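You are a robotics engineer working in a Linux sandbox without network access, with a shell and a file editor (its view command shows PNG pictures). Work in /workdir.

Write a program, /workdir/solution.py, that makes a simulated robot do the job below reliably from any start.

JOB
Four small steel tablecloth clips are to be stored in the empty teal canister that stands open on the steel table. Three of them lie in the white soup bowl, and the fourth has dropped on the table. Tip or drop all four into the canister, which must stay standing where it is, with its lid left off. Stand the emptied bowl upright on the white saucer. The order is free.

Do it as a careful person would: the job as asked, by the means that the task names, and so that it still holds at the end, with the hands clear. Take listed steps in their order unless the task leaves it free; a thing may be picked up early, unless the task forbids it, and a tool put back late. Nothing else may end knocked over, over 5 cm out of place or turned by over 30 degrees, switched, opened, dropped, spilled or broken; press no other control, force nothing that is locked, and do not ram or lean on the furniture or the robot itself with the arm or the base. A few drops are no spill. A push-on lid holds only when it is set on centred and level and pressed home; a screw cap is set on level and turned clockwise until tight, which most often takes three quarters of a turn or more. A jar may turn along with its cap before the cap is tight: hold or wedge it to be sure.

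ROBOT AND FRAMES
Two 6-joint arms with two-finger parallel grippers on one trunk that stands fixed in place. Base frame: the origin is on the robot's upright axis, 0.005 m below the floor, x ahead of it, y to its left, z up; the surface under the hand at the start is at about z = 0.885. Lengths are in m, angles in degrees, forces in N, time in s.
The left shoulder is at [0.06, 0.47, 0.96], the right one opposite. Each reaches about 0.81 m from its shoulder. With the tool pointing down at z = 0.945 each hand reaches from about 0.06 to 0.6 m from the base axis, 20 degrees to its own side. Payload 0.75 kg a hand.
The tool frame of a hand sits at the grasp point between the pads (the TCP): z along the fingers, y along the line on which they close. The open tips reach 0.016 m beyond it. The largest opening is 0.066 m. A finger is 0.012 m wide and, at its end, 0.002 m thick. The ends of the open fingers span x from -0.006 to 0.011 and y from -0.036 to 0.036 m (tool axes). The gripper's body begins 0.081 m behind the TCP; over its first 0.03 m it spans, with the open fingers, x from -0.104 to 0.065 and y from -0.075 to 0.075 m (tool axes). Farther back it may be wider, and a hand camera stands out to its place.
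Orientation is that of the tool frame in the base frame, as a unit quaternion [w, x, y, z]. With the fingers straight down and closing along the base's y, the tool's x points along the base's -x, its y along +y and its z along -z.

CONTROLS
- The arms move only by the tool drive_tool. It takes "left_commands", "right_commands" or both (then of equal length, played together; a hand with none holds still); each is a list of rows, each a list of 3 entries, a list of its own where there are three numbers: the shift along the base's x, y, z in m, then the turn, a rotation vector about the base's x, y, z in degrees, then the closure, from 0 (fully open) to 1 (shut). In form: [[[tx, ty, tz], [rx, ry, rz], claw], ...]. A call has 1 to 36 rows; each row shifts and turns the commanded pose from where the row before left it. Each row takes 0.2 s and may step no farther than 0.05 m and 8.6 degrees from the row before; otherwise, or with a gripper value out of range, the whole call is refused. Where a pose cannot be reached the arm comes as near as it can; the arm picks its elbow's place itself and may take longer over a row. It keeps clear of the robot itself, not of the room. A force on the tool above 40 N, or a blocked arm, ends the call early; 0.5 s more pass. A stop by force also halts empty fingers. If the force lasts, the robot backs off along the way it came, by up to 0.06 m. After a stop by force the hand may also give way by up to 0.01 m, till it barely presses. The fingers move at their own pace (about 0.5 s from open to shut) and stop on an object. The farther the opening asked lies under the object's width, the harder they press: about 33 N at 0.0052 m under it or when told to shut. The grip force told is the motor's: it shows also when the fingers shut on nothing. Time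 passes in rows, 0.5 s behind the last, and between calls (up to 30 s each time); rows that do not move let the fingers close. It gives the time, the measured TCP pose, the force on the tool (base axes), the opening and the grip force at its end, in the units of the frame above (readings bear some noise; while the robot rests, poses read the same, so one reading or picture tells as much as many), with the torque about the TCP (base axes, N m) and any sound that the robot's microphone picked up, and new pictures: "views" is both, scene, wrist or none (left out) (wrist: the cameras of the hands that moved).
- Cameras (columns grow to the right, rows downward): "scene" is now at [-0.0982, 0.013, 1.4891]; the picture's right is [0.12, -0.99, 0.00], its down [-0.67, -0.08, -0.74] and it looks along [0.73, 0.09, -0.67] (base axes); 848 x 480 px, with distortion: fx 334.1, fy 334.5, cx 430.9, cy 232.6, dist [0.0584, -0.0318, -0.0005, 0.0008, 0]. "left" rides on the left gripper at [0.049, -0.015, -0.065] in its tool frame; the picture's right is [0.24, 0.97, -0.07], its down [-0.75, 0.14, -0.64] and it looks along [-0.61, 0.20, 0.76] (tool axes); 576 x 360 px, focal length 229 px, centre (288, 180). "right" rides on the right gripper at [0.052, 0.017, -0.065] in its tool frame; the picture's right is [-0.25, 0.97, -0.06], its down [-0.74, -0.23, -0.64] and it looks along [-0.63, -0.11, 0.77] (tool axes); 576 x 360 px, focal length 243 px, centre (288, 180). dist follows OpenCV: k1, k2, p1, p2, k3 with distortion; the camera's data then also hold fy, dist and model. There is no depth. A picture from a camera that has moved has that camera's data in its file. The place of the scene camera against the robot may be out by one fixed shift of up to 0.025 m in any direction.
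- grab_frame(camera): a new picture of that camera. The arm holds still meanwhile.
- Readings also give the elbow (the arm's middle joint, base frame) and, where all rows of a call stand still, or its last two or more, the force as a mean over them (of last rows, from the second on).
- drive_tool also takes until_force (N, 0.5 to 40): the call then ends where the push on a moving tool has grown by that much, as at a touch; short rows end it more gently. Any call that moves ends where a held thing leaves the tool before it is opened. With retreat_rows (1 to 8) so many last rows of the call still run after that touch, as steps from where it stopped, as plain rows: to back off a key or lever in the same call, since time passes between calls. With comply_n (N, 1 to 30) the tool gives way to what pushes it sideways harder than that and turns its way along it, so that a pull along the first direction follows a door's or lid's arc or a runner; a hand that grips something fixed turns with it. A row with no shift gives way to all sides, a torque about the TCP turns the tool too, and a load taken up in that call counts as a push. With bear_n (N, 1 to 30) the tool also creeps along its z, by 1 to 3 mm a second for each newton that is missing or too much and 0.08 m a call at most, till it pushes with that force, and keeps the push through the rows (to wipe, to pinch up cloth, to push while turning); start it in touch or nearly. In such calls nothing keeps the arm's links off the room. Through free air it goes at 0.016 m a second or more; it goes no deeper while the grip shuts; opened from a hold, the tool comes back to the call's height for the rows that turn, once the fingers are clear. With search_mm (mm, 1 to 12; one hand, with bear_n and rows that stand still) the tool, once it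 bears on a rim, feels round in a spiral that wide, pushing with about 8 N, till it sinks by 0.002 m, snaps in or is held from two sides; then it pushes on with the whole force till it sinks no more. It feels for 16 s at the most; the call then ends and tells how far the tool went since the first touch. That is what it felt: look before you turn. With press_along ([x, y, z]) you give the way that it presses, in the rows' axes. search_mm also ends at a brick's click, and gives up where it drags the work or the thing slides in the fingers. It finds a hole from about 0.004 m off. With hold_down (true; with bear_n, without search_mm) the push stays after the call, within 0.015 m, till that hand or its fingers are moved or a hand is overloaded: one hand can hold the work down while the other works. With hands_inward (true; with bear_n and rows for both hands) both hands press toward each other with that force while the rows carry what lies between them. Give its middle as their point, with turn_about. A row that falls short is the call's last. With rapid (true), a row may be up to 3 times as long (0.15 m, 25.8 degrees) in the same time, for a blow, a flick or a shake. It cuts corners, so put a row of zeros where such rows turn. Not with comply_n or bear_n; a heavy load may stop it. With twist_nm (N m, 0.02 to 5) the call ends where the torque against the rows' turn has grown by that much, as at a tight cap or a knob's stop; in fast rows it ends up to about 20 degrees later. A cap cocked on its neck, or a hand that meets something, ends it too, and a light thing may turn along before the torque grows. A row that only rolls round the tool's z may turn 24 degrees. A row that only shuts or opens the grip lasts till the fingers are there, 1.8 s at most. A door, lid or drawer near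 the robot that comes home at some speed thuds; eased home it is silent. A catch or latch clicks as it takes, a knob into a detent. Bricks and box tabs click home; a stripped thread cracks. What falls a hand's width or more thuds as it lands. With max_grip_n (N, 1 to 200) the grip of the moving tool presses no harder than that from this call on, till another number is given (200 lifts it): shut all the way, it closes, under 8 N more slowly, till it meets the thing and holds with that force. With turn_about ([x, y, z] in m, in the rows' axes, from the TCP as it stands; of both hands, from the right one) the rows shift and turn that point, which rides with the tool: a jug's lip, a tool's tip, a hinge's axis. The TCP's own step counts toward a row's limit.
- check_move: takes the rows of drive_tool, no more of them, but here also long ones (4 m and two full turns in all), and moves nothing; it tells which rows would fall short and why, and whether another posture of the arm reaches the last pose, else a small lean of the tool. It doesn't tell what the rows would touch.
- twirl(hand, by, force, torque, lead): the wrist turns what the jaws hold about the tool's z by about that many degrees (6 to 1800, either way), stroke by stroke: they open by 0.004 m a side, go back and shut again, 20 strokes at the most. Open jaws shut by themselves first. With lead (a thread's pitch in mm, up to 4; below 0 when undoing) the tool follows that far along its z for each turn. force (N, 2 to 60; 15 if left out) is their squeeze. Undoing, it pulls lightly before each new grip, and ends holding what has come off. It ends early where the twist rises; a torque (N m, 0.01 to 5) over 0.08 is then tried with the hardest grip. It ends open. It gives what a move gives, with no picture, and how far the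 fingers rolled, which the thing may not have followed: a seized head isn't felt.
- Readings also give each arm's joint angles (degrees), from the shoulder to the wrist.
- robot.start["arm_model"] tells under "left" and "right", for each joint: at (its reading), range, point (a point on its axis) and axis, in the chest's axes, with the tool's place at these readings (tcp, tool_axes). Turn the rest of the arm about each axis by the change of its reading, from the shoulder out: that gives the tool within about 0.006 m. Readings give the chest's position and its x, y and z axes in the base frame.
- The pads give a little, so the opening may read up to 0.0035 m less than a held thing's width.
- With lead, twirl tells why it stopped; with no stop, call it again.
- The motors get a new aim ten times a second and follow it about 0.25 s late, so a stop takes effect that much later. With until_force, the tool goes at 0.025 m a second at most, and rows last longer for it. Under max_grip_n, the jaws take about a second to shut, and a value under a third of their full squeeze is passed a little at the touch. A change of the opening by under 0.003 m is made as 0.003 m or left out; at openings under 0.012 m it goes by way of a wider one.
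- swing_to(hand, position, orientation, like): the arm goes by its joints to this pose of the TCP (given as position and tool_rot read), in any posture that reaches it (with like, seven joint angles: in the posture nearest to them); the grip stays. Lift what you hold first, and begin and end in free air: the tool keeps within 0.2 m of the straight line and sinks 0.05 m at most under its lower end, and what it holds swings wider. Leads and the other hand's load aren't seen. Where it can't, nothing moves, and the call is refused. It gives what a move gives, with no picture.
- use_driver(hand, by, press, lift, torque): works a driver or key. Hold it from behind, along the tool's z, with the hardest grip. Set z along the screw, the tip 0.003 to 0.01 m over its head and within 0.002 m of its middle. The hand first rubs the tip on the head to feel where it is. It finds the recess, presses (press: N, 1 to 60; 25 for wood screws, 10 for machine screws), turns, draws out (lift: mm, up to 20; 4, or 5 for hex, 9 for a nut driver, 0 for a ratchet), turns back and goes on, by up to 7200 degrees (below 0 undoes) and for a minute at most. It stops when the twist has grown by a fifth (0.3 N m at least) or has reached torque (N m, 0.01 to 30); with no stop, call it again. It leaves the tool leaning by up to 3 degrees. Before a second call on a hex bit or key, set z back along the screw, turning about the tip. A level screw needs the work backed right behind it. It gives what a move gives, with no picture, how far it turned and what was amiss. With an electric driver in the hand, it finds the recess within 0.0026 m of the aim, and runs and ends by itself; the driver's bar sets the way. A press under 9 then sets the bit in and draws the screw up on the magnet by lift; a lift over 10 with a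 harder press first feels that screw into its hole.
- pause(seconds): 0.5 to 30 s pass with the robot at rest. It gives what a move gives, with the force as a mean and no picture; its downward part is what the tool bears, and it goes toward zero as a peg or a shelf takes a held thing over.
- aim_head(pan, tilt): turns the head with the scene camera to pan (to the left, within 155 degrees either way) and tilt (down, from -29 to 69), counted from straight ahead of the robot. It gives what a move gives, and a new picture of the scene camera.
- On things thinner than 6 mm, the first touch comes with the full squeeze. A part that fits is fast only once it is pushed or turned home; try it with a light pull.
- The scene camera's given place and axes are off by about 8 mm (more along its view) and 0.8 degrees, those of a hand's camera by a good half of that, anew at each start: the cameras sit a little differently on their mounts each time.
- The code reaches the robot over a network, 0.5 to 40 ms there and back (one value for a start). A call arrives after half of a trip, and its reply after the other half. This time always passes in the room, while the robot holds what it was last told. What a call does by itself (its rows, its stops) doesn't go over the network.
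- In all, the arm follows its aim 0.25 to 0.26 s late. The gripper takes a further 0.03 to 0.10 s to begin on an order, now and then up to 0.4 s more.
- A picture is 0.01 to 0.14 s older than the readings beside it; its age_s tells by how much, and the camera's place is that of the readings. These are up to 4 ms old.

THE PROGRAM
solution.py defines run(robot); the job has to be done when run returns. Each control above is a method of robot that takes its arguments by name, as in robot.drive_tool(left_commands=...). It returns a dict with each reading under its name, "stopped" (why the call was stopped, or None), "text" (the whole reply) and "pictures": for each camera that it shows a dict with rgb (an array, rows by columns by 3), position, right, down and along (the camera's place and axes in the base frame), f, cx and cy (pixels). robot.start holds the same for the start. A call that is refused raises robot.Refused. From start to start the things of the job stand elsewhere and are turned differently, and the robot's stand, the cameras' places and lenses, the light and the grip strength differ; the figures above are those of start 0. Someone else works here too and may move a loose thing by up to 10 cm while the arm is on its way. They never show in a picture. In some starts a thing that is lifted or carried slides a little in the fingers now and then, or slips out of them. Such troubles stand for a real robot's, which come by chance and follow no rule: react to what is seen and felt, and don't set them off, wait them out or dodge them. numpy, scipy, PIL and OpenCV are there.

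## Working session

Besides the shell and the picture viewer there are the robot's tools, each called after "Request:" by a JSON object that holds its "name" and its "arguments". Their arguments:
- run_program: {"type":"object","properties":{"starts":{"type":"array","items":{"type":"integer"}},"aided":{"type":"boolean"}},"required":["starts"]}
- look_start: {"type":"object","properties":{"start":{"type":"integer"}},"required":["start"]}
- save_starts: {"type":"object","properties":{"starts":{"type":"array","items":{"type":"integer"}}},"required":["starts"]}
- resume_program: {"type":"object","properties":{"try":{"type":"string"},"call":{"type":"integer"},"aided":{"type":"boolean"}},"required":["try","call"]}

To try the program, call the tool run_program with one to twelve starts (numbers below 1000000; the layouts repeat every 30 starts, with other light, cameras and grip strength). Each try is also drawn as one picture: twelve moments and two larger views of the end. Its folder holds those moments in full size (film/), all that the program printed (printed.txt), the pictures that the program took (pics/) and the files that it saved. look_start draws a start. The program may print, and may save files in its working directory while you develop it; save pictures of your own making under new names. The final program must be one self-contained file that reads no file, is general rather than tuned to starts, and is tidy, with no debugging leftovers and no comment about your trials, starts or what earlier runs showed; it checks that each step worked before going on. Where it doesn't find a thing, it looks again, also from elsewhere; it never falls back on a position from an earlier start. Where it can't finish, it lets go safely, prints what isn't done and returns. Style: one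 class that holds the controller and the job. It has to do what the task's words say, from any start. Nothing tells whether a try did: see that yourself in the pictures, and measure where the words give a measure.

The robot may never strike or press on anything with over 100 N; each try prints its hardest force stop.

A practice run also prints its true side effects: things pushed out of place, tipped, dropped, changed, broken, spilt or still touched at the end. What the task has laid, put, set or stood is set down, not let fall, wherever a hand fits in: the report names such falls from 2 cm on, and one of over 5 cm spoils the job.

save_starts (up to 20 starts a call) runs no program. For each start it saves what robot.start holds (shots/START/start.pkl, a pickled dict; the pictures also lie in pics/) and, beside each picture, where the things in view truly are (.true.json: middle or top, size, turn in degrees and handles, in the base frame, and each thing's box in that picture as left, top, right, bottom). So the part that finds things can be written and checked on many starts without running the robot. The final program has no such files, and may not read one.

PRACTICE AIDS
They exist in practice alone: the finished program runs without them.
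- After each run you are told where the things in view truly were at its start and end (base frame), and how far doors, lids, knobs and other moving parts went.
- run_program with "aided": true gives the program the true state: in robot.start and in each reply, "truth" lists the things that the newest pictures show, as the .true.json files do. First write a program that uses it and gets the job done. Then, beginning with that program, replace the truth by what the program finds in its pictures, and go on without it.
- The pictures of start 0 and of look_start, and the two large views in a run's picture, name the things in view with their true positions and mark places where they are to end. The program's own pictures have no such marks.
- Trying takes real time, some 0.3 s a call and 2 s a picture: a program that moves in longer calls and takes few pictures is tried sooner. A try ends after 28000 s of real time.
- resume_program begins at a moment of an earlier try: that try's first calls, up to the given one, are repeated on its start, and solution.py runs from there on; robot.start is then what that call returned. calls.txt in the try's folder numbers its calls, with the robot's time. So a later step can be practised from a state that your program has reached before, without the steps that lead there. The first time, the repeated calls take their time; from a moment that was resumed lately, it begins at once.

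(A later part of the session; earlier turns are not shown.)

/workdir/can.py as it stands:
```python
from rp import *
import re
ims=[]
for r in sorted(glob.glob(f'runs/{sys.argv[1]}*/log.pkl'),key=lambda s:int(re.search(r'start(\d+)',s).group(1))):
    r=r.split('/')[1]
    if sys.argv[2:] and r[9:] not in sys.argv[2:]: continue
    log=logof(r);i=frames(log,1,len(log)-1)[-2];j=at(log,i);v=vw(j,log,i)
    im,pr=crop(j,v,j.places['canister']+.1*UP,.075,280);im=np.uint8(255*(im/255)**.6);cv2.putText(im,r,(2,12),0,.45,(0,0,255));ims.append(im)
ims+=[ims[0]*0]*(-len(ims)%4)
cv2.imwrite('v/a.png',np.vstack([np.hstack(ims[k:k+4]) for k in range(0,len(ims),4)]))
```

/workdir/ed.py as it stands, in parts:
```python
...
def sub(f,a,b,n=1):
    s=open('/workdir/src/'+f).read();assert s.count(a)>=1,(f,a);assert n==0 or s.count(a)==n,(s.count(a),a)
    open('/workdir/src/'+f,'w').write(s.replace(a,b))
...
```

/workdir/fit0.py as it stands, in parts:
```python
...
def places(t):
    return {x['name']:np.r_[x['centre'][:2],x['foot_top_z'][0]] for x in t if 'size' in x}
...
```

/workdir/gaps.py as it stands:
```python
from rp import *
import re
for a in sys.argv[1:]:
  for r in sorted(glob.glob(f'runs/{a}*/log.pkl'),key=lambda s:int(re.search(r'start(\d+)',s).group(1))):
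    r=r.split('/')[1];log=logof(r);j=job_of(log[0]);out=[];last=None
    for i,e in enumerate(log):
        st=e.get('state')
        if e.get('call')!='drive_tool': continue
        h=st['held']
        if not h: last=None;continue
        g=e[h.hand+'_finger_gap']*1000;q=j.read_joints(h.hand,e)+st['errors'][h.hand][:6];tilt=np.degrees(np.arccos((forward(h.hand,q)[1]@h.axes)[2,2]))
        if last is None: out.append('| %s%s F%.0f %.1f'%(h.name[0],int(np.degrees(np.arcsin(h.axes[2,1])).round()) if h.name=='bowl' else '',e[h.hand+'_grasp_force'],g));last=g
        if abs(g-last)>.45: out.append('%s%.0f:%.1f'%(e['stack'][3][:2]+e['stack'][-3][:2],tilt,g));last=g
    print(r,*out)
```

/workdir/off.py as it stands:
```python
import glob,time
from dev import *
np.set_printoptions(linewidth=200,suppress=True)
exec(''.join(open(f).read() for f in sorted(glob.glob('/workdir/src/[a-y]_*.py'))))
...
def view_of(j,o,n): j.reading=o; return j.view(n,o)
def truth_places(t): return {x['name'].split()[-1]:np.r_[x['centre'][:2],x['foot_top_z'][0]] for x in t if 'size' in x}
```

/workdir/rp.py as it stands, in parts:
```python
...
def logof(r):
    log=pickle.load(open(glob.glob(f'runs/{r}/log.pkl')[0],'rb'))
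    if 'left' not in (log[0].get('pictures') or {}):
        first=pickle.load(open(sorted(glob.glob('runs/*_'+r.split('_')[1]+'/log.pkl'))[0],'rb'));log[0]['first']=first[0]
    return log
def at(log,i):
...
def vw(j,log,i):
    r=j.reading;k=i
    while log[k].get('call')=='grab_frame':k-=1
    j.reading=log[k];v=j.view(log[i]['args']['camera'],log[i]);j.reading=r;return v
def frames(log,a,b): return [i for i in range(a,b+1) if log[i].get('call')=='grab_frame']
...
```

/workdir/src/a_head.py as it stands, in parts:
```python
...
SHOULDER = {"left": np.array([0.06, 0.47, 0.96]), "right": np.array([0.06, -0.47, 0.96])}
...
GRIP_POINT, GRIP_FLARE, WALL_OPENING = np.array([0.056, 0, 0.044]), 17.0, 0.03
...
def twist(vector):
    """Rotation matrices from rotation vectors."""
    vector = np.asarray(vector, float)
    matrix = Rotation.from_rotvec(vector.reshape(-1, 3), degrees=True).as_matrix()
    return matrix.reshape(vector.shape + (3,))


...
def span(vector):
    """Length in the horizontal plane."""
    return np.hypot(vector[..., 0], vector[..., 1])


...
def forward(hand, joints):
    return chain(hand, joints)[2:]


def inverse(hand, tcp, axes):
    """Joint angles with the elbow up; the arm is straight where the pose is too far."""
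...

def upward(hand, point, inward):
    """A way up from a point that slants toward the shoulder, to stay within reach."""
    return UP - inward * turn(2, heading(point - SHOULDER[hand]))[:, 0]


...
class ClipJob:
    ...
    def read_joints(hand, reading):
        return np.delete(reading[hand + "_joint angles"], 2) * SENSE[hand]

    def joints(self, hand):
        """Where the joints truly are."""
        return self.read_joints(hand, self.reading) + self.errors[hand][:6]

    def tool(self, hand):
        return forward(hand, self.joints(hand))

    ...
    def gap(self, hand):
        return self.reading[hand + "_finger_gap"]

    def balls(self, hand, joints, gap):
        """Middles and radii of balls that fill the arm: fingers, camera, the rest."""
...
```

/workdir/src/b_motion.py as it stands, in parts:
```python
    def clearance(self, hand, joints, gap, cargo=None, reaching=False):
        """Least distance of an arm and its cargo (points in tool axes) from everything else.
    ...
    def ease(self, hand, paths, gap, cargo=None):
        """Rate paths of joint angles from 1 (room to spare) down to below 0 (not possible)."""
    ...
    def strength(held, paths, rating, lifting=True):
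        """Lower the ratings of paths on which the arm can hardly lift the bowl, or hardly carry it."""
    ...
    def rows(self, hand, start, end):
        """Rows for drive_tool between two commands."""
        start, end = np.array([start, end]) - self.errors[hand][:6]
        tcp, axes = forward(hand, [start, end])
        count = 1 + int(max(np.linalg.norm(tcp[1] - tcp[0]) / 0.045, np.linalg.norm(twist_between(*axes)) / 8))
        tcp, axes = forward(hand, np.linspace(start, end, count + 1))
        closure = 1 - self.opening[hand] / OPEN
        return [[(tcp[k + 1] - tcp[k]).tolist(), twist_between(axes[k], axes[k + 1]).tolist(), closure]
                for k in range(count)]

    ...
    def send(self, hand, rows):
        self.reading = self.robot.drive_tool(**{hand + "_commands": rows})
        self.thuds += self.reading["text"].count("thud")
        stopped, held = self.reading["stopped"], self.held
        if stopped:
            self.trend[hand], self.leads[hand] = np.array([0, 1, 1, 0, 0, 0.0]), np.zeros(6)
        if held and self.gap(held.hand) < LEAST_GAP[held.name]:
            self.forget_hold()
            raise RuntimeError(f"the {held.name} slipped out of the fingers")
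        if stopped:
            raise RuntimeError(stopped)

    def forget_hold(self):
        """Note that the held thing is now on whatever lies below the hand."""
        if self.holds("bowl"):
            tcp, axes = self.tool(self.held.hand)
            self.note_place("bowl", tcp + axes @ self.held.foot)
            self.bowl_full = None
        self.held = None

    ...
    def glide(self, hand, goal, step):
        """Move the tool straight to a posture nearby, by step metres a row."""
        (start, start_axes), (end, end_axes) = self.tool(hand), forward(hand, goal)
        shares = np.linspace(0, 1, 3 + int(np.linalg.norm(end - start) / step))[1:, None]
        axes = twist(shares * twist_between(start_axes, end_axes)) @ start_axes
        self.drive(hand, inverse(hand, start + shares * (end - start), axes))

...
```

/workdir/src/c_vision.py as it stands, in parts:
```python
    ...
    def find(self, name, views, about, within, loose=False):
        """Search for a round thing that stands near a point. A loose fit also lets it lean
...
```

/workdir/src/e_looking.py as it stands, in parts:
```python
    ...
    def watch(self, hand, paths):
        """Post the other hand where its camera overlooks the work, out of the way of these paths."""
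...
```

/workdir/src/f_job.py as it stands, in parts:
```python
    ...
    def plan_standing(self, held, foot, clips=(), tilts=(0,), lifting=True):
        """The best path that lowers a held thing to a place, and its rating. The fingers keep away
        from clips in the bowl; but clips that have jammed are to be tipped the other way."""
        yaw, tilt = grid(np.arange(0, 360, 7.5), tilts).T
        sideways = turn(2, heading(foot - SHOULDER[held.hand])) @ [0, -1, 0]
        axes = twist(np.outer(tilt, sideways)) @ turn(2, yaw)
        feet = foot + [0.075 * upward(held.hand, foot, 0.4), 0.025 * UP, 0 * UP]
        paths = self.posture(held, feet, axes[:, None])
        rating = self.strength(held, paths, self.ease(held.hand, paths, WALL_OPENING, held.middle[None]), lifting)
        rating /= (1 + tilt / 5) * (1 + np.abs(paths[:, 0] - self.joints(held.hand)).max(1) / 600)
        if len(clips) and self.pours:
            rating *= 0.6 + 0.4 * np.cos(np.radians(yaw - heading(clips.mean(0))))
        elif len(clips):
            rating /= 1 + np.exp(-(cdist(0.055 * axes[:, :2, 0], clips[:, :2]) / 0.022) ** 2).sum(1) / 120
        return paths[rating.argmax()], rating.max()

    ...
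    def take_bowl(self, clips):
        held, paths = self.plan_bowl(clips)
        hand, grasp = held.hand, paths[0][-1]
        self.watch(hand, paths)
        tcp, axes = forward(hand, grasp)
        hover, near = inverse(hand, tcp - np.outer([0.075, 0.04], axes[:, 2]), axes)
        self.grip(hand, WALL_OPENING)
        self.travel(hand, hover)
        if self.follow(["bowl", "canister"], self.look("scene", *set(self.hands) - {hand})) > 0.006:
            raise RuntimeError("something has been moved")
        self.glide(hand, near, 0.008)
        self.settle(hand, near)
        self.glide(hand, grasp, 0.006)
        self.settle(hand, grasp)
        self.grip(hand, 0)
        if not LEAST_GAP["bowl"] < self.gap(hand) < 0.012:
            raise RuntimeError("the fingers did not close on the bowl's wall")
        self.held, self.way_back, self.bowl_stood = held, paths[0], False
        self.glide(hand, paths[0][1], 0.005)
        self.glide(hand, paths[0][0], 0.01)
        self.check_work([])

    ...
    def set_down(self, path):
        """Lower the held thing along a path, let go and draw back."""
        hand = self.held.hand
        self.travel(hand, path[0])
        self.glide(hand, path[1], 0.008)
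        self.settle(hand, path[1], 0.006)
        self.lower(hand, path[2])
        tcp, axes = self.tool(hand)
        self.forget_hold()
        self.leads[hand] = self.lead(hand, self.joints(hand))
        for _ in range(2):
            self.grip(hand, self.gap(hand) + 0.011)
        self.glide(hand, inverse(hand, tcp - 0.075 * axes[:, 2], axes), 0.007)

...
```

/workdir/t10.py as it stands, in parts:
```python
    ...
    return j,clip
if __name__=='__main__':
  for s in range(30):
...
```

```bash
cd /workdir && ls runs/019_start84 && cat rp.py && sed -i 's/,\.075,280)/,.075,int(os.environ.get("S",280)))/; s/^import re$/import re,os/' can.py && S=520 python3 can.py 019 84 87 && python3 - <<'E'
import cv2
a=cv2.imread('/workdir/v/a.png');cv2.imwrite('/workdir/v/a.png',a[:,:1040])
E
grep -n "" runs/019_start84/trace.txt | sed -n 18,75p | cut -c1-220
```

```text
calls.txt
film
film.png
log.pkl
pics
printed.txt
solution.py
trace.txt
from off import *
import pickle,sys,copy,warnings
warnings.simplefilter('ignore')
def logof(r):
    log=pickle.load(open(glob.glob(f'runs/{r}/log.pkl')[0],'rb'))
    if 'left' not in (log[0].get('pictures') or {}):
        first=pickle.load(open(sorted(glob.glob('runs/*_'+r.split('_')[1]+'/log.pkl'))[0],'rb'));log[0]['first']=first[0]
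    return log
def at(log,i):
    j=job_of(log[0].get('first',log[0]));j.__dict__.update(copy.deepcopy(log[i]['state']));j.reading=log[i];return j
def vw(j,log,i):
    r=j.reading;k=i
    while log[k].get('call')=='grab_frame':k-=1
    j.reading=log[k];v=j.view(log[i]['args']['camera'],log[i]);j.reading=r;return v
def frames(log,a,b): return [i for i in range(a,b+1) if log[i].get('call')=='grab_frame']
def crop(j,v,p3,half=.06,n=200):
    cam=j.camera(v);im=v.picture['rgb'][...,::-1].copy();p=project(cam,p3);r=half*cam.lens['f']/np.linalg.norm(cam.position-p3);z=n/2/r
    M=np.array([[z,0,n/2-z*p[0]],[0,z,n/2-z*p[1]]]);im=cv2.warpAffine(im,M,(n,n),flags=cv2.INTER_CUBIC)
    return im,lambda P:(project(cam,P)*z+M[:,2]).round().astype(np.int32)
def drawclip(j,v,c):
    im,pr=crop(j,v,c.middle)
    for s in(-1,1): cv2.polylines(im,[pr(c.middle+c.size*(CLIP_CORNERS+s*CLIP_WIDTH/2*UP)@c.axes.T)],False,(0,0,255),1)
    return im
def showmap(m,p=None,r=40,n=200):
    e=m.edges;hsv=np.uint8(np.dstack([np.angle(e)%(2*np.pi)/np.pi*90,0*e.real+255,np.abs(e)*255]));im=cv2.cvtColor(hsv,cv2.COLOR_HSV2BGR);im[m.worth==0]=70
    if p is None: return im[::-1,::-1].copy()
    a,b=((p-MAP_CELLS[0,0])[:2]/MAP_STEP).astype(int)
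    return cv2.resize(np.pad(im,((r,r),(r,r),(0,0)))[a:a+2*r,b:b+2*r][::-1,::-1],(n,n),interpolation=cv2.INTER_NEAREST)
def rect(j,v,p,half=.06,n=200):
    g=np.linspace(half,-half,n);P=grid(p[0]+g,p[1]+g,[j.table+.0065]).reshape(n,n,3)
    return cv2.remap(v.picture['rgb'][...,::-1].copy(),project(j.camera(v),P).astype(np.float32),None,cv2.INTER_CUBIC)
def jac(h,q):
    t,a=forward(h,q+np.vstack([np.eye(6)*.01,np.zeros(6)]))
    return np.c_[(t[:6]-t[6]),np.radians(twist_between(np.repeat(a[6:],6,0),a[:6]))].T/np.radians(.01)
def scat(x,y,c=None,title='',n=230):
    im=np.full((n,n,3),255,np.uint8);x=np.array(x);y=np.array(y);X=(x-x.min())/np.ptp(x)*(n-30)+15;Y=n-15-(y-y.min())/np.ptp(y)*(n-45)
    for k,(a,b) in enumerate(zip(X,Y)): cv2.circle(im,(int(a),int(b)),2,[(255,0,0),(0,0,255),(0,160,0),(0,0,0)][int(c[k])] if c is not None else (255,0,0),-1)
    cv2.putText(im,f'{title}',(2,10),0,.38,(0,0,0));cv2.putText(im,f'x {x.min():.2f}..{x.max():.2f} y {y.min():.2f}..{y.max():.2f}',(2,22),0,.38,(0,0,0));cv2.rectangle(im,(0,0),(n-1,n-1),(128,)*3);return im
18:[32]     drive travel right err [-0.1  0.6 -1. ] [ 0.3  0.1  0.2 -1.1 -0.2  1.4] h 0.246 gap 0.066 F 15
19:[34]     drive travel right err [-0.4  0.9  1.4] [ 0.2 -0.2 -0.1  0.  -0.1 -0.2] h 0.318 gap 0.066 F 16
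20:[34]    calibrate {scene:0.9829,left:0.9627,right:0.9627} 1.6s
21:[35]    follow 0.0024 0.0s
22:[35]    grip ('left', 0.066) 0.066 0.0
23:[36]     drive travel right err [ 1.1 -0.1 -2.2] [ 0.1  0.3  0.2 -0.1 -0.1  0.2] h 0.320 gap 0.066 F 13
24:[36]    grip ('right', 0.066) 0.066 0.1
25:[37]    fit canister [scene] <foot=[0.42, -0.079, 0.88] in_view=104 support=0.9327>
26:[37]    fit bowl [scene] <foot=[0.541, -0.276, 0.882] in_view=78 support=1.0000>
27:[37]    fit saucer [scene] <foot=[0.701, -0.173, 0.88] in_view=52 support=1.0000>
28:[37]    follow 0.0001 0.0s
29:[38]     drive travel right err [-0.9 -0.2  1.5] [ 0.  -0.1 -0.2  0.   0.4  0.2] h 0.193 gap 0.066 F 18
30:[40]    fit bowl [right,scene] <foot=[0.544, -0.278, 0.879] in_view=104 support=0.9615>
31:[40]    follow 0.0040 0.0s
32:[40]    grip ('left', 0.066) 0.066 0.0
33:[41]     drive travel right err [ 0.7  0.6 -0.8] [ 0.1  0.1  0.1  0.1 -0.2 -0.2] h 0.321 gap 0.066 F 16
34:[41]    grip ('right', 0.066) 0.066 0.0
35:[41]    look_into arr(1268, 3) 0.2s
36:[41] > take_bowl
37:[41]    plan_bowl [<hand=right foot=[0.036, -0.041, 0.046]>,[arr(3, 6),arr(3, 6),arr(10, 6)]] 0.1s
38:[42]     drive travel left err [-0.5  1.5  1.8] [ 0.2 -0.2 -0.1 -0.1  0.1  0.1] h 0.421 gap 0.066 F 5
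39:[43]    grip ('right', 0.03) 0.03 0.0
40:[44]     drive travel right err [ 0.7 -2.4  3.4] [-0.1 -0.5  0.3 -0.5 -0.1  0.8] h 0.104 gap 0.03 F 9
41:[46]    fit bowl [scene,left] <foot=[0.543, -0.276, 0.879] in_view=49 support=1.0000>
42:[46]    fit canister [scene,left] <foot=[0.416, -0.07, 0.88] in_view=175 support=0.9314>
43:[46]    follow 0.0099 0.0s
44:[46]   X take_bowl RuntimeError('something has been moved')
45:[46] > let_go
46:[47]     drive lift right err [-1.5  2.3 -5.5] [ 0.2  0.5  0.2  0.3 -0.2 -0.6] h 0.118 gap 0.03 F 9
47:[48]     drive travel left err [ 0.5 -1.7 -0.3] [-0.3  0.   0.  -0.2 -0.1 -0.6] h 0.322 gap 0.066 F 7
48:[48]    grip ('left', 0.066) 0.066 0.1
49:[49]     drive travel right err [0.5 0.1 0.6] [ 0.2 -0.  -0.1 -0.2 -0.2  0.1] h 0.322 gap 0.03 F 6
50:[50]    grip ('right', 0.066) 0.066 0.0
51:[51]    fit canister [scene] <foot=[0.416, -0.07, 0.88] in_view=104 support=0.9423>
52:[51]    fit bowl [scene] <foot=[0.541, -0.276, 0.881] in_view=78 support=1.0000>
53:[51]    fit saucer [scene] <foot=[0.701, -0.173, 0.88] in_view=52 support=1.0000>
54:[51]    follow 0.0023 0.0s
55:[52]     drive travel right err [ 0.4 -0.3  2.2] [ 0.   0.1 -0.7 -0.2  0.5  0.6] h 0.177 gap 0.066 F 21
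56:[54]    fit bowl [right,scene] <foot=[0.544, -0.277, 0.879] in_view=104 support=0.9135>
57:[54]    follow 0.0035 0.0s
58:[54]    grip ('left', 0.066) 0.066 0.1
59:[55]     drive travel right err [-0.6  0.1 -1.4] [-0.  -0.   0.3  0.1  0.  -0.1] h 0.320 gap 0.066 F 5
60:[55]    grip ('right', 0.066) 0.066 0.1
61:[55]    look_into arr(1053, 3) 0.2s
62:[55] > take_bowl
63:[55]    plan_bowl [<hand=right foot=[0.036, 0.041, 0.046]>,[arr(3, 6),arr(3, 6),arr(10, 6)]] 0.1s
64:[56]     drive travel left err [ 0.3  0.2 -0.9] [-0.5 -0.3  0.6  1.1 -0.4 -0.1] h 0.404 gap 0.066 F 24
65:[57]    grip ('right', 0.03) 0.03 0.0
66:[58]     drive travel right err [-0.7 -0.1 -1. ] [ 0.1 -0.2  0.4 -0.3 -0.3  0.1] h 0.099 gap 0.03 F 22
67:[60]    fit bowl [scene,left] <foot=[0.543, -0.276, 0.879] in_view=142 support=1.0000>
68:[60]    fit canister [scene,left] <foot=[0.417, -0.07, 0.88] in_view=208 support=0.9231>
69:[60]    follow 0.0011 0.0s
70:[61]     drive glide right err [ 0.8 -0.5  1.3] [-0.   0.2 -0.6 -0.2  0.4  0.3] h 0.075 gap 0.03 F 7
71:[62]     drive glide right err [ 0.6 -0.1  0.6] [-0.   0.1 -0.3  0.   0.2 -0.1] h 0.045 gap 0.03 F 5
72:[63]    grip ('right', 0) 0.0056 32.6
73:[64]     drive glide right err [-0.3 -0.5 -3.7] [-0.   0.4 -0.  -0.1  0.1 -0.2] h 0.065 gap 0.0056 F 14
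74:[65]     drive glide right err [0.7 0.4 1.3] [ 0.1  0.1 -0.5 -0.2  0.2  0.2] h 0.120 gap 0.004 F 26
75:[68]    check_hold 0.0340 0.6s
```

View /workdir/v/a.png

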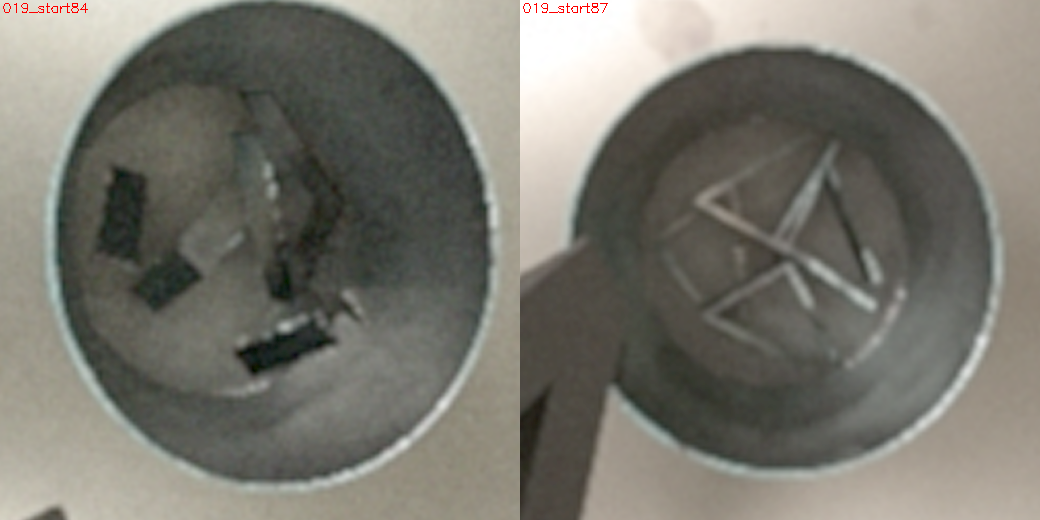

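```bash
cd /workdir && cat > t22.py <<'E'
from rp import *
log=logof('019_start84')
for i in frames(log,33,52):
    if log[i]['args']['camera']=='scene':
        j=at(log,i);v=vw(j,log,i);f=j.find('canister',[v],j.places['canister'],.018);print(i,log[i].get('t'),f.foot.round(4),f.support)
for i in range(36,46):
    e=log[i]
    if e['call']!='drive_tool':continue
    j=at(log,i)
    for h in SHOULDER:
        rows=e['args'].get(h+'_commands')
        if not rows: continue
        k=i-1
        while log[k]['call']=='grab_frame':k-=1
        q0=j.read_joints(h,log[k]);t,a=forward(h,q0);Q=[]
        for r in rows:
            t=t+r[0];a=twist(r[1])@a;Q.append(inverse(h,t,a)+j.errors[h][:6])
        m,rad=j.balls(h,np.array(Q),.066);c=j.places['canister']
        be,ab=span(m-c)-.053,m[...,2]-c[2]-.135
        d=np.where((be>0)&(ab>0),np.hypot(be,ab),np.maximum(be,ab))-rad
        print(i,h,len(rows),d.min(1).round(3))
E
python3 t22.py; cat runs/019_start84/printed.txt; ls runs/019_start84/film
```

```text
35 None [ 0.4197 -0.079   0.8797] 0.9326923076923077
37 None [ 0.4196 -0.0791  0.8797] 0.9326923076923077
40 None [ 0.4196 -0.079   0.8797] 0.9326923076923077
45 None [ 0.4166 -0.0698  0.8797] 0.9387755102040817
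51 None [ 0.4164 -0.0697  0.8797] 0.9423076923076923
36 right 4 [0.359 0.359 0.359 0.359]
38 right 24 [0.349 0.343 0.336 0.33  0.324 0.318 0.312 0.302 0.288 0.274 0.261 0.248 0.235 0.223 0.212 0.2   0.19  0.179 0.17  0.16  0.152 0.144 0.144 0.144]
41 right 24 [0.166 0.175 0.184 0.193 0.203 0.214 0.225 0.236 0.248 0.261 0.273 0.286 0.299 0.312 0.319 0.325 0.331 0.337 0.343 0.349 0.355 0.361 0.361 0.361]
42 left 12 [0.478 0.46  0.444 0.428 0.415 0.403 0.394 0.387 0.381 0.365 0.365 0.365]
43 right 3 [0.357 0.357 0.357]
44 right 15 [ 0.332  0.311  0.287  0.261  0.232  0.202  0.171  0.141  0.11   0.079  0.048  0.017 -0.013 -0.013 -0.013]
Trying again: something has been moved
The bowl stands empty on the saucer, and no clip is to be seen on the table.
00_0s.png
01_35s.png
02_66s.png
03_87s.png
04_108s.png
05_138s.png
06_162s.png
07_199s.png
08_237s.png
09_308s.png
10_341s.png
11_376s.png
```

```bash
cd /workdir && cat > aud.py <<'E'
from rp import *
import re
from multiprocessing import Pool
def audit(r):
    log=logof(r);out=[]
    for i,e in enumerate(log):
        if e.get('call')!='drive_tool' or not e['state']['hands']:continue
        j=at(log,i)
        for h in SHOULDER:
            rows=e['args'].get(h+'_commands')
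            if not rows: continue
            k=i-1
            while log[k].get('call')=='grab_frame':k-=1
            q0=j.read_joints(h,log[k]);t,a=forward(h,q0);Q=[]
            for w in rows:
                t=t+w[0];a=twist(w[1])@a;Q.append(inverse(h,t,a)+j.errors[h][:6])
            Q=np.array(Q+[j.joints(h)])
            m,rad=j.balls(h,Q,j.gap(h));c=j.places['canister']
            be,ab=span(m-c)-.053,m[...,2]-c[2]-.135
            d=np.where((be>0)&(ab>0),np.hypot(be,ab),np.maximum(be,ab))-rad
            room=j.clearance(h,Q,j.gap(h),np.zeros((0,3)),reaching=True)
            if min(d.min(),room.min())<.012: out.append(f"  [{i}] {h} can {d.min():.3f} ball {d.min(0).argmin()} room {room.min():.3f} {e['stack'][3:-2]}")
    return r+'\n'+'\n'.join(out)
if __name__=='__main__':
    rs=[r.split('/')[1] for a in sys.argv[1:] for r in sorted(glob.glob(f'runs/{a}*/log.pkl'))]
    with Pool(4) as p:
        for o in p.map(audit,rs): print(o)
E
nproc; time python3 aud.py 019
```

```text
2
019_start69
  [127] left can 0.006 ball 0 room 0.006 ['drop_clip', 'glide']
019_start72
  [146] left can 0.011 ball 0 room 0.011 ['drop_clip', 'glide']
019_start78
  [121] left can 0.011 ball 0 room 0.011 ['drop_clip']
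019_start81
  [118] left can -0.006 ball 0 room -0.006 ['drop_clip', 'glide']
019_start84
  [44] right can -0.013 ball 9 room -0.013 ['see_to_bowl', 'take_bowl', 'travel']
  [47] right can 0.008 ball 9 room 0.008 ['lift']
019_start85

019_start86
  [121] right can 0.011 ball 9 room 0.011 ['pour']
019_start87
  [123] left can 0.010 ball 0 room 0.010 ['drop_clip', 'glide']
019_start89
  [98] left can 0.001 ball 8 room 0.001 ['see_to_bowl', 'take_bowl', 'travel']
  [101] left can 0.005 ball 11 room 0.005 ['see_to_bowl', 'take_bowl', 'glide']
  [102] left can 0.006 ball 11 room 0.006 ['see_to_bowl', 'take_bowl', 'glide']
  [162] left can -0.002 ball 4 room -0.002 ['drop_clip', 'glide']
019_start90
  [44] right can 0.011 ball 9 room 0.011 ['see_to_bowl', 'take_bowl', 'travel']
019_start91
  [70] right can 0.008 ball 10 room 0.008 ['pour']
  [71] right can 0.008 ball 10 room 0.008 ['pour']
019_start92

real	0m3.823s
user	0m6.487s
sys	0m0.518s
```

```bash
cd /workdir && cat ed.py off.py t14.py res.py; python3 gaps.py 019; for s in 72 86 89; do echo == $s; grep -v "drive\|grip (\|fit \|follow" runs/019_start$s/trace.txt | cut -c1-170; done
```

```text
import re
def sub(f,a,b,n=1):
    s=open('/workdir/src/'+f).read();assert s.count(a)>=1,(f,a);assert n==0 or s.count(a)==n,(s.count(a),a)
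    open('/workdir/src/'+f,'w').write(s.replace(a,b))
def method(f,name,new):
    s=open('/workdir/src/'+f).read()
    m=re.search(r'(    @staticmethod\n)?    def '+name+r'\(.*?\n(?=\n    (def |@|# -)|\n\ndef |\n?\Z)',s,re.S);assert m,name
    open('/workdir/src/'+f,'w').write(s[:m.start()]+new+s[m.end()+(not new):])
import glob,time
from dev import *
np.set_printoptions(linewidth=200,suppress=True)
exec(''.join(open(f).read() for f in sorted(glob.glob('/workdir/src/[a-y]_*.py'))))
def job_of(start): return ClipJob(SimpleNamespace(start=start,Refused=KeyError))
def view_of(j,o,n): j.reading=o; return j.view(n,o)
def truth_places(t): return {x['name'].split()[-1]:np.r_[x['centre'][:2],x['foot_top_z'][0]] for x in t if 'size' in x}
from rp import *
from t10 import setup,fake
rng=np.random.default_rng(int(sys.argv[2]) if len(sys.argv)>2 else 0);J=float(sys.argv[1])
for s in range(30):
    j,clip=setup(s);d,t=load(s);r0=j.reading;j.reading=d;j.overview=j.table_map(j.view('scene',d));j.reading=r0;out=[]
    for k in range(50):
        n=list(PROFILE)[rng.integers(3)];p=j.places[n]+J*turn(2,rng.uniform(0,360))[:,0]
        if all(span(p-j.places[m])>.14 for m in PROFILE if m!=n) and p[0]>.28: j.places[n]=p;out+=[n,p[:2].round(2)]*(J>0);break
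    def sd(path):
        t,a=forward(j.held.hand,path[-1]);j.places['bowl']=t+a@j.held.foot;out.append(f"RELAY{j.places['bowl'][:2].round(2)}")
    j.carry=lambda plan,n,least:(lambda p,r:p if r>least else None)(*plan());j.set_down=sd;full=True
    try:
      for k in range(6):
        j.held=None;held,paths=j.plan_bowl(np.zeros((1,3)) if full else ())
        out+=[held.hand[0],int(np.degrees(np.arcsin(held.axes[2,1])).round()),'take',j.plan_standing(held,j.places['bowl'],tilts=(0,6))[1].round(2)];j.held=held
        if full:
            b,l,r=j.plan_pour(held,paths[0][0])
            if r<=j.least_rating(): j.hand_over();continue
            out+=['pour',int(b),int(l),r.round(2)];full=False;j.handovers=0
        r=j.plan_placing(held)[1]
        if r<=j.least_rating(): j.hand_over();continue
        out+=['place',r.round(2)];break
      else: out=out[:14]+['FAILED']
    except RuntimeError as e: out.append(e)
    if 'RELAY' in str(out) or any(isinstance(x,float) and x<.6 or isinstance(x,Exception) for x in out): print(s,*out)
# res.py RUN CALL < snippet (body using job, spy)
from rp import *
import base64,os,textwrap
r,i=sys.argv[1],int(sys.argv[2]);log=logof(r);j=at(log,i);nxt=next((e for e in log[i+1:] if e["call"]=="drive_tool"),log[-1])['state']
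st=dict(log[i]['state']);st.update({k:nxt[k] for k in('held','places','bowl_full','dropped','hands')})
if 'leads' not in st: st['leads']={h:j.lead(h,j.joints(h)) for h in SHOULDER}
st['mounts']=copy.deepcopy(j.mounts)
for m in st['mounts'].values(): m.lens=dict(m.lens,rgb=np.zeros(m.lens['rgb'].shape[:2]+(0,)))
os.system('./build.sh >/dev/null')
s=open('solution.py').read().replace('        self.mounts = {}\n        for hand in SHOULDER:','        for hand in ():')
s+='\nimport base64\ndef main(job, spy):\n    job.__dict__.update(pickle.loads(base64.b64decode(%r)))\n'%base64.b64encode(pickle.dumps(st))+textwrap.indent(sys.stdin.read(),'    ')
open('solution.py','w').write(s)
019_start69 | b-38 F30 5.2 | c F30 1.0
019_start72 | b20 F32 6.3 segl1:15.7 potr12:0.0 | b30 F32 5.3 popo0:4.6 sttr0:3.8 | c F32 1.0
019_start78 | b-38 F31 6.0 popo50:5.3 | c F31 1.0
019_start81 | b30 F33 7.1 | c F33 0.8
019_start84 | b38 F33 5.6 segl0:4.0 | b38 F33 7.3 sttr0:6.3 | c F33 1.0
019_start85 | b38 F28 4.0 | c F28 0.8
019_start86 | b38 F33 5.0 | b38 F33 5.1 | c F33 1.0
019_start87 | b30 F22 3.9 | c F22 0.9
019_start89 | b-20 F20 5.9 | b38 F20 7.3 | c F20 1.0
019_start90 | b-30 F33 4.0 | c F33 1.1
019_start91 | b-20 F33 6.0 | c F33 0.9 drgl1:1.4 | c F33 0.9
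019_start92 | b30 F33 4.2 | c F33 0.9 | c F33 0.9
== 72
[0] > get_bearings
[34]    calibrate {scene:0.9731,left:0.9548,right:0.9852} 1.6s
[41]    look_into arr(2054, 3) 0.2s
[41] > take_bowl
[41]    plan_bowl [<hand=left foot=[0.02, 0.041, 0.055]>,[arr(3, 6),arr(3, 6),arr(10, 6)]] 0.1s
[54]    check_hold 0.0431 0.6s
[54] > pour
[54]    hold_is_poor True 0.0s
[54]    hold_is_poor True 0.0s
[54] > hand_over
[55]    ! stopped in row 1 (left hand): the held thing left the tool; the commanded pose is now the measured one []
[55]   X hand_over RuntimeError('the bowl slipped out of the fingers')
[55]   X pour RuntimeError('the bowl slipped out of the fingers')
[55] > let_go
[64]    look_into arr(2088, 3) 0.2s
[64] > take_bowl
[64]    plan_bowl [<hand=left foot=[0.029, 0.041, 0.051]>,[arr(3, 6),arr(3, 6),arr(10, 6)]] 0.2s
[78]    check_hold 0.0195 0.6s
[78] > pour
[78]    hold_is_poor False 0.0s
[82]    check_hold 0.0014 0.6s
[82]    hold_is_poor False 0.0s
[88]    check_hold 0.0045 0.6s
[88]    hold_is_poor False 0.0s
[90]    ! None ['heard: thud']
[91]    ! None ['heard: thud']
[98]    check_hold 0.0097 0.7s
[98] > stand_bowl
[98]    hold_is_poor False 0.0s
[102]    check_hold 0.0056 0.6s
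[118]    look_into arr(3, 3) 0.2s
[128]    clip <foot=[0.461, 0.32, 0.885] face=0.0000 yaw=240.0000 score=0.4957>
[128]    clip <foot=[0.745, 0.379, 0.885] face=1.0000 yaw=345.0000 score=0.1775>
[128]    search_table [<foot=[0.461, 0.32, 0.885] face=0.0000 yaw=240.0000 score=0.4957>,<foot=[0.745, 0.379, 0.885] face=1.0000 yaw=345.0000 score=0.1775>] 2.5s
[128] > confirm_clip
[132]    clip <foot=[0.464, 0.32, 0.885] face=0.0000 yaw=234.0000 score=0.4441>
[132] > take_clip
[132]    plan_pinch [left,arr(3, 6),0.0220] 0.0s
[142] > drop_clip
[163]    clip <foot=[0.743, 0.379, 0.885] face=1.0000 yaw=351.0000 score=0.1714>
[163]    search_table [<foot=[0.743, 0.379, 0.885] face=1.0000 yaw=351.0000 score=0.1714>] 3.2s
[163] > confirm_clip
[167]    clip <foot=[0.743, 0.379, 0.885] face=0.0000 yaw=12.0000 score=0.1577>
[172]    look_into arr(1632, 3) 0.2s
== 86
[0] > get_bearings
[34]    calibrate {scene:0.9550,left:0.9692,right:0.9287} 1.8s
[41]    look_into arr(912, 3) 0.2s
[41] > take_bowl
[41]    plan_bowl [<hand=right foot=[0.036, 0.041, 0.046]>,[arr(3, 6),arr(3, 6),arr(10, 6)]] 0.1s
[56]    check_hold 0.0076 0.6s
[56] > pour
[56]    hold_is_poor False 0.0s
[60]    check_hold 0.0029 0.6s
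[60]    hold_is_poor False 0.0s
[66]    check_hold 0.0241 0.6s
[66]    hold_is_poor True 0.0s
[66]   X pour RuntimeError('the bowl has slid or the canister has been moved')
[66] > pour
[66]    hold_is_poor True 0.0s
[66] > hand_over
[70]    check_hold 0.0236 0.7s
[74]    check_hold 0.0039 0.7s
[91]    look_into arr(916, 3) 0.2s
[91] > take_bowl
[91]    plan_bowl [<hand=right foot=[0.036, 0.041, 0.046]>,[arr(3, 6),arr(3, 6),arr(10, 6)]] 0.1s
[105]    check_hold 0.0108 0.7s
[105] > pour
[105]    hold_is_poor False 0.0s
[109]    check_hold 0.0011 0.7s
[109]    hold_is_poor False 0.0s
[115]    check_hold 0.0042 0.8s
[115]    hold_is_poor False 0.0s
[118]    ! None ['heard: thud, thud, thud']
[126]    check_hold 0.0049 0.8s
[126] > stand_bowl
[126]    hold_is_poor False 0.0s
[130]    check_hold 0.0055 0.8s
[134]    check_hold 0.0074 0.8s
[138]    check_hold 0.0019 0.8s
[154]    look_into [] 0.2s
[164]    clip <foot=[0.32, 0.189, 0.885] face=0.0000 yaw=264.0000 score=0.4343>
[164]    search_table [<foot=[0.32, 0.189, 0.885] face=0.0000 yaw=264.0000 score=0.4343>] 2.5s
[164] > confirm_clip
[168]    clip <foot=[0.32, 0.19, 0.885] face=0.0000 yaw=264.0000 score=0.4802>
[168] > take_clip
[168]    plan_pinch [left,arr(3, 6),0.0220] 0.0s
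[177] > drop_clip
[198]    clip <foot=[0.469, 0.053, 0.885] face=3.0000 yaw=237.0000 score=0.2273>
[198]    clip <foot=[0.63, -0.238, 0.885] face=2.0000 yaw=126.0000 score=0.1502>
[198]    search_table [<foot=[0.469, 0.053, 0.885] face=3.0000 yaw=237.0000 score=0.2273>] 2.5s
[198] > confirm_clip
[202]    clip <foot=[0.471, 0.051, 0.885] face=0.0000 yaw=36.0000 score=0.1547>
[207]    look_into arr(1226, 3) 0.2s
== 89
[0] > get_bearings
[34]    calibrate {scene:0.9864,left:0.9620,right:0.9709} 1.6s
[42]    look_into arr(1425, 3) 0.2s
[42] > take_bowl
[42]    plan_bowl [<hand=right foot=[0.02, -0.041, 0.055]>,[arr(3, 6),arr(3, 6),arr(10, 6)]] 0.1s
[55]    check_hold 0.0139 0.6s
[55] > pour
[55]    hold_is_poor False 0.0s
[59]    check_hold 0.0035 0.6s
[59]    hold_is_poor False 0.0s
[65]    check_hold 0.0052 0.6s
[65]    hold_is_poor False 0.0s
[68]    ! None ['heard: thud, thud']
[76]    check_hold 0.0088 0.6s
[76] > stand_bowl
[76]    hold_is_poor False 0.0s
[76] > hand_over
[80]    check_hold 0.0030 0.6s
[95]    look_into [[0.023, 0.038, 0.02]] 0.2s
[95] > take_bowl
[95]    plan_bowl [<hand=left foot=[0.036, 0.041, 0.046]>,[arr(3, 6),arr(3, 6)]] 0.1s
[108]    check_hold 0.0120 0.7s
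[108] > stand_bowl
[108]    hold_is_poor False 0.0s
[113]    check_hold 0.0134 0.8s
[117]    check_hold 0.0017 0.8s
[131]    look_into [[-0.042, 0.018, 0.02]] 0.2s
[143]    clip <foot=[0.488, 0.293, 0.873] face=0.0000 yaw=18.0000 score=0.3600>
[143]    clip <foot=[0.732, 0.319, 0.873] face=0.0000 yaw=354.0000 score=0.2007>
[143]    clip <foot=[0.735, 0.222, 0.873] face=1.0000 yaw=15.0000 score=0.1534>
[143]    clip <foot=[0.438, 0.067, 0.873] face=3.0000 yaw=255.0000 score=0.3195>
[143]    search_table [<foot=[0.488, 0.293, 0.873] face=0.0000 yaw=18.0000 score=0.3600>,<foot=[0.438, 0.067, 0.873] face=3.0000 yaw=255.0000 score=0.3195>,<foot=[0.732, 
[143] > confirm_clip
[147]    clip <foot=[0.486, 0.293, 0.873] face=0.0000 yaw=18.0000 score=0.4312>
[147] > take_clip
[147]    plan_pinch [left,arr(3, 6),0.0220] 0.0s
[158] > drop_clip
[163]    ! None ['heard: thud']
[177]    clip <foot=[0.739, 0.22, 0.873] face=0.0000 yaw=12.0000 score=0.1820>
[177]    clip <foot=[0.722, 0.319, 0.873] face=1.0000 yaw=75.0000 score=0.1831>
[177]    clip <foot=[0.436, 0.058, 0.873] face=2.0000 yaw=264.0000 score=0.1863>
[177]    search_table [<foot=[0.436, 0.058, 0.873] face=2.0000 yaw=264.0000 score=0.1863>,<foot=[0.722, 0.319, 0.873] face=1.0000 yaw=75.0000 score=0.1831>,<foot=[0.739, 
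[177] > confirm_clip
[181]    clip <foot=[0.425, 0.058, 0.873] face=1.0000 yaw=237.0000 score=0.1972>
[182] > confirm_clip
[187] > confirm_clip
[196]    look_into arr(708, 3) 0.2s
```

```bash
cd /workdir && cat hold.py; sed -n 36,62p runs/019_start72/trace.txt | cut -c1-200; python3 hold.py 019_start72; sed -n 48,58p runs/019_start72/calls.txt | cut -c1-200
```

```text
from rp import *
ims=[]
for r in sys.argv[1:]:
    log=logof(r);n=0
    for i,e in enumerate(log):
        st=e.get('state')
        if not(st and st['held'] and st['held'].name=='bowl'): continue
        if e.get('call')=='grab_frame' and e['args']['camera']=='scene' and n<6:
            j=at(log,i);k=i;n+=1
            while log[k].get('call')=='grab_frame':k-=1
            j.reading=log[k];h=j.held;tcp,tool=j.tool(h.hand);fr=frames(log,i,i+1);h2=log[fr[-1]+1]['state']['held'] or h
            row=[]
            for m in fr:
                im,pr=crop(j,vw(j,log,m),tcp+tool@h.middle,.1,220)
                for x,c in((h,(0,255,0)),(h2,(0,0,255))):
                    for p in pr(tcp+(x.foot+ring(.062,.055,40)@x.axes.T)@tool.T): cv2.circle(im,tuple(map(int,p)),1,c,-1)
                row.append(im)
            cv2.putText(row[0],f'{r[9:]} [{i}] {j.gap(h.hand)}',(2,12),0,.45,(255,0,0))
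            ims.append(np.hstack(row+[row[0]*0]*(2-len(row))))
ims+=[ims[0]*0]*(-len(ims)%3)
cv2.imwrite('v/a.png',np.vstack([np.hstack(ims[k:k+3]) for k in range(0,len(ims),3)]))
[41] > take_bowl
[41]    plan_bowl [<hand=left foot=[0.02, 0.041, 0.055]>,[arr(3, 6),arr(3, 6),arr(10, 6)]] 0.1s
[42]     drive travel right err [-0.5 -1.4  0.5] [-0.1 -0.4  0.4 -0.1 -0.3 -0.2] h 0.428 gap 0.0661 F 8
[43]    grip ('left', 0.03) 0.0301 0.1
[44]     drive travel left err [ 0.8 -1.7  1.7] [ 0.1  0.2 -0.7 -0.3  0.3  0.3] h 0.113 gap 0.0301 F 8
[46]    fit bowl [scene,right] <foot=[0.478, 0.049, 0.886] in_view=107 support=0.9626>
[46]    fit canister [scene,right] <foot=[0.4, 0.197, 0.885] in_view=83 support=0.8795>
[46]    follow 0.0020 0.0s
[47]     drive glide left err [-1.5  0.2  0.2] [-0.1 -0.3  0.4  0.  -0.2  0.1] h 0.080 gap 0.0301 F 7
[48]     drive glide left err [-0.6  0.1 -2.8] [-0.2  0.3  0.1  0.6  0.  -0.5] h 0.041 gap 0.0301 F 21
[49]    grip ('left', 0) 0.0063 32.1
[50]     drive glide left err [-1.   0.1 -2.7] [-0.   0.2  0.1 -0.3  0.   0.1] h 0.066 gap 0.0063 F 14
[51]     drive glide left err [-0.8 -1.4  8.6] [-0.2 -0.9  0.1  0.2 -0.5 -0.1] h 0.128 gap 0.0157 F 23
[54]    check_hold 0.0431 0.6s
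[54]    follow 0 0.0s
[54] > pour
[54]    hold_is_poor True 0.0s
[54]    hold_is_poor True 0.0s
[54] > hand_over
[55]    ! stopped in row 1 (left hand): the held thing left the tool; the commanded pose is now the measured one []
[55]   X drive RuntimeError('the bowl slipped out of the fingers')
[55]   X hand_over RuntimeError('the bowl slipped out of the fingers')
[55]   X pour RuntimeError('the bowl slipped out of the fingers')
[55] > let_go
[56]    grip ('left', 0.02) 0.0199 0.0
[57]     drive travel right err [-5.2 -2.4  6.6] [-0.8 -0.7 -0.8  0.3  0.9 -0.9] h 0.324 gap 0.0661 F 7
[57]    grip ('right', 0.066) 0.0661 0.1
48 103.9 s drive_tool
49 105.2 s drive_tool
50 107.1 s drive_tool
51 109.2 s drive_tool
52 109.2 s grab_frame
53 109.2 s grab_frame
54 109.2 s grab_frame
55 110.9 s drive_tool
56 112.3 s drive_tool
57 116.2 s drive_tool
58 120.6 s drive_tool
```

View /workdir/v/a.png

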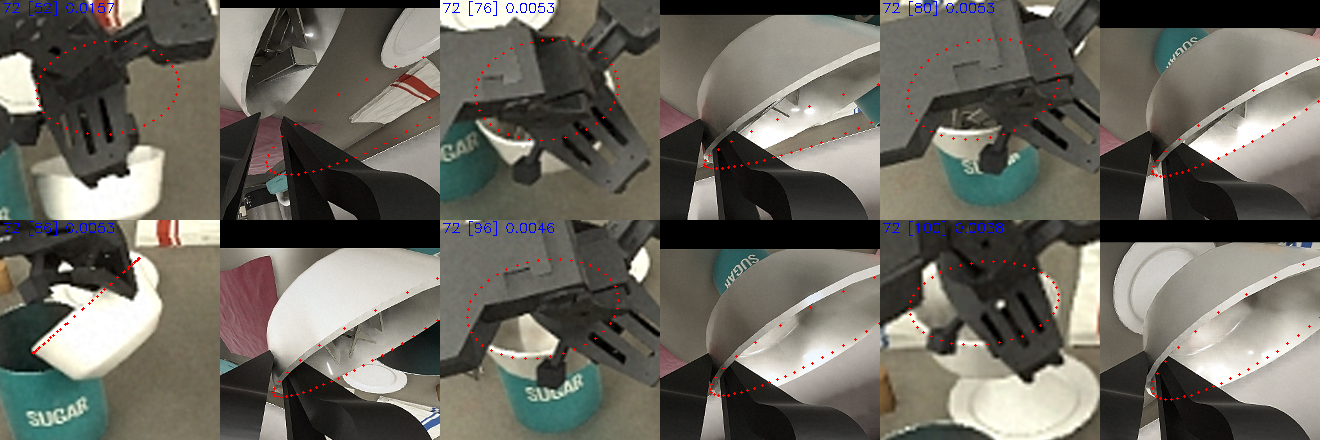

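```bash
cd /workdir && python3 t14.py 0 > /tmp/before.txt; python3 - <<'E'
from ed import *
sub('a_head.py','''def upward(hand, point, inward):''','''def approach(hand, joints):
    """Postures far off, near and at the end of the way along the fingers to a grasp."""
    tcp, axes = forward(hand, joints[..., None, :])
    return inverse(hand, tcp - np.array([[0.075], [0.04], [0]]) * axes[..., 2], axes)


def upward(hand, point, inward):''')
sub('f_job.py','''        rating = self.strength(held, paths, self.ease(held.hand, paths, WALL_OPENING, held.middle[None]), lifting)
''','''        ways = (paths, approach(held.hand, paths[:, -1]))
        rating = np.min([self.ease(held.hand, way, WALL_OPENING, held.middle[None]) for way in ways], 0)
        rating = self.strength(held, paths, rating, lifting)
''')
sub('f_job.py','''        hand, grasp = held.hand, paths[0][-1]
        self.watch(hand, paths)
        tcp, axes = forward(hand, grasp)
        hover, near = inverse(hand, tcp - np.outer([0.075, 0.04], axes[:, 2]), axes)
''','''        hand = held.hand
        hover, near, grasp = approach(hand, paths[0][-1])
        self.watch(hand, paths)
''')
sub('f_job.py','''        tcp, axes = self.tool(hand)
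        self.forget_hold()
''','''        clear = approach(hand, self.joints(hand))[0]
        self.forget_hold()
''')
sub('f_job.py','self.glide(hand, inverse(hand, tcp - 0.075 * axes[:, 2], axes), 0.007)','self.glide(hand, clear, 0.007)')
E
python3 t14.py 0 > /tmp/after.txt; cat /tmp/before.txt; echo; cat /tmp/after.txt; echo; python3 t14.py 0.1
```

```text
4 r 38 take 0.92 pour 160 195 0.47 place 0.91
10 r -38 take 0.89 pour 340 165 0.36 place 0.91
17 r -20 take 0.92 RELAY[ 0.39 -0.04] l 30 take 0.9 pour 40 180 0.88 place 0.88
23 r 38 take 0.92 pour 150 195 0.46 place 0.9
28 r 20 take 0.92 RELAY[ 0.35 -0.07] l 30 take 0.89 pour 40 180 0.87 place 0.91
29 r 46 take 0.7 pour 140 165 0.91 place 0.46

4 r 38 take 0.92 pour 160 195 0.47 place 0.91
10 r -38 take 0.89 pour 340 165 0.36 place 0.91
17 r -20 take 0.92 RELAY[ 0.39 -0.04] l 30 take 0.9 pour 40 180 0.88 place 0.88
23 r 38 take 0.92 pour 150 195 0.46 place 0.9
28 r 20 take 0.92 RELAY[ 0.35 -0.07] l 30 take 0.89 pour 40 180 0.87 place 0.9
29 r 46 take 0.7 pour 140 165 0.91 place 0.46

4 bowl [ 0.5 -0.2] r 38 take 0.92 pour 160 195 0.47 place 0.91
5 saucer [0.73 0.17] l 38 take 0.91 pour 60 180 0.9 place 0.34
13 saucer [ 0.7  -0.02] r 20 take 0.94 pour 150 180 0.81 RELAY[ 0.35 -0.65] r -20 take 0.93 RELAY[ 0.35 -0.65] r 46 take 0.75 place 0.02
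17 bowl [ 0.61 -0.09] r 46 take 0.63 RELAY[ 0.39 -0.04] l 30 take 0.9 pour 40 180 0.88 place 0.88Traceback (most recent call last):
  File "/workdir/t14.py", line 21, in <module>
    if r<=j.least_rating(): j.hand_over();continue
                            ~~~~~~~~~~~^^
  File "<string>", line 1262, in hand_over
  File "<string>", line 147, in forward
  File "<string>", line 137, in chain
    source = normalize_axis_tuple(source, a.ndim, 'source')
    axis = tuple(normalize_axis_index(ax, ndim, argname) for ax in axis)
    axis = tuple(normalize_axis_index(ax, ndim, argname) for ax in axis)
                 ~~~~~~~~~~~~~~~~~~~~^^^^^^^^^^^^^^^^^^^
numpy.exceptions.AxisError: source: axis -1 is out of bounds for array of dimension 0
```

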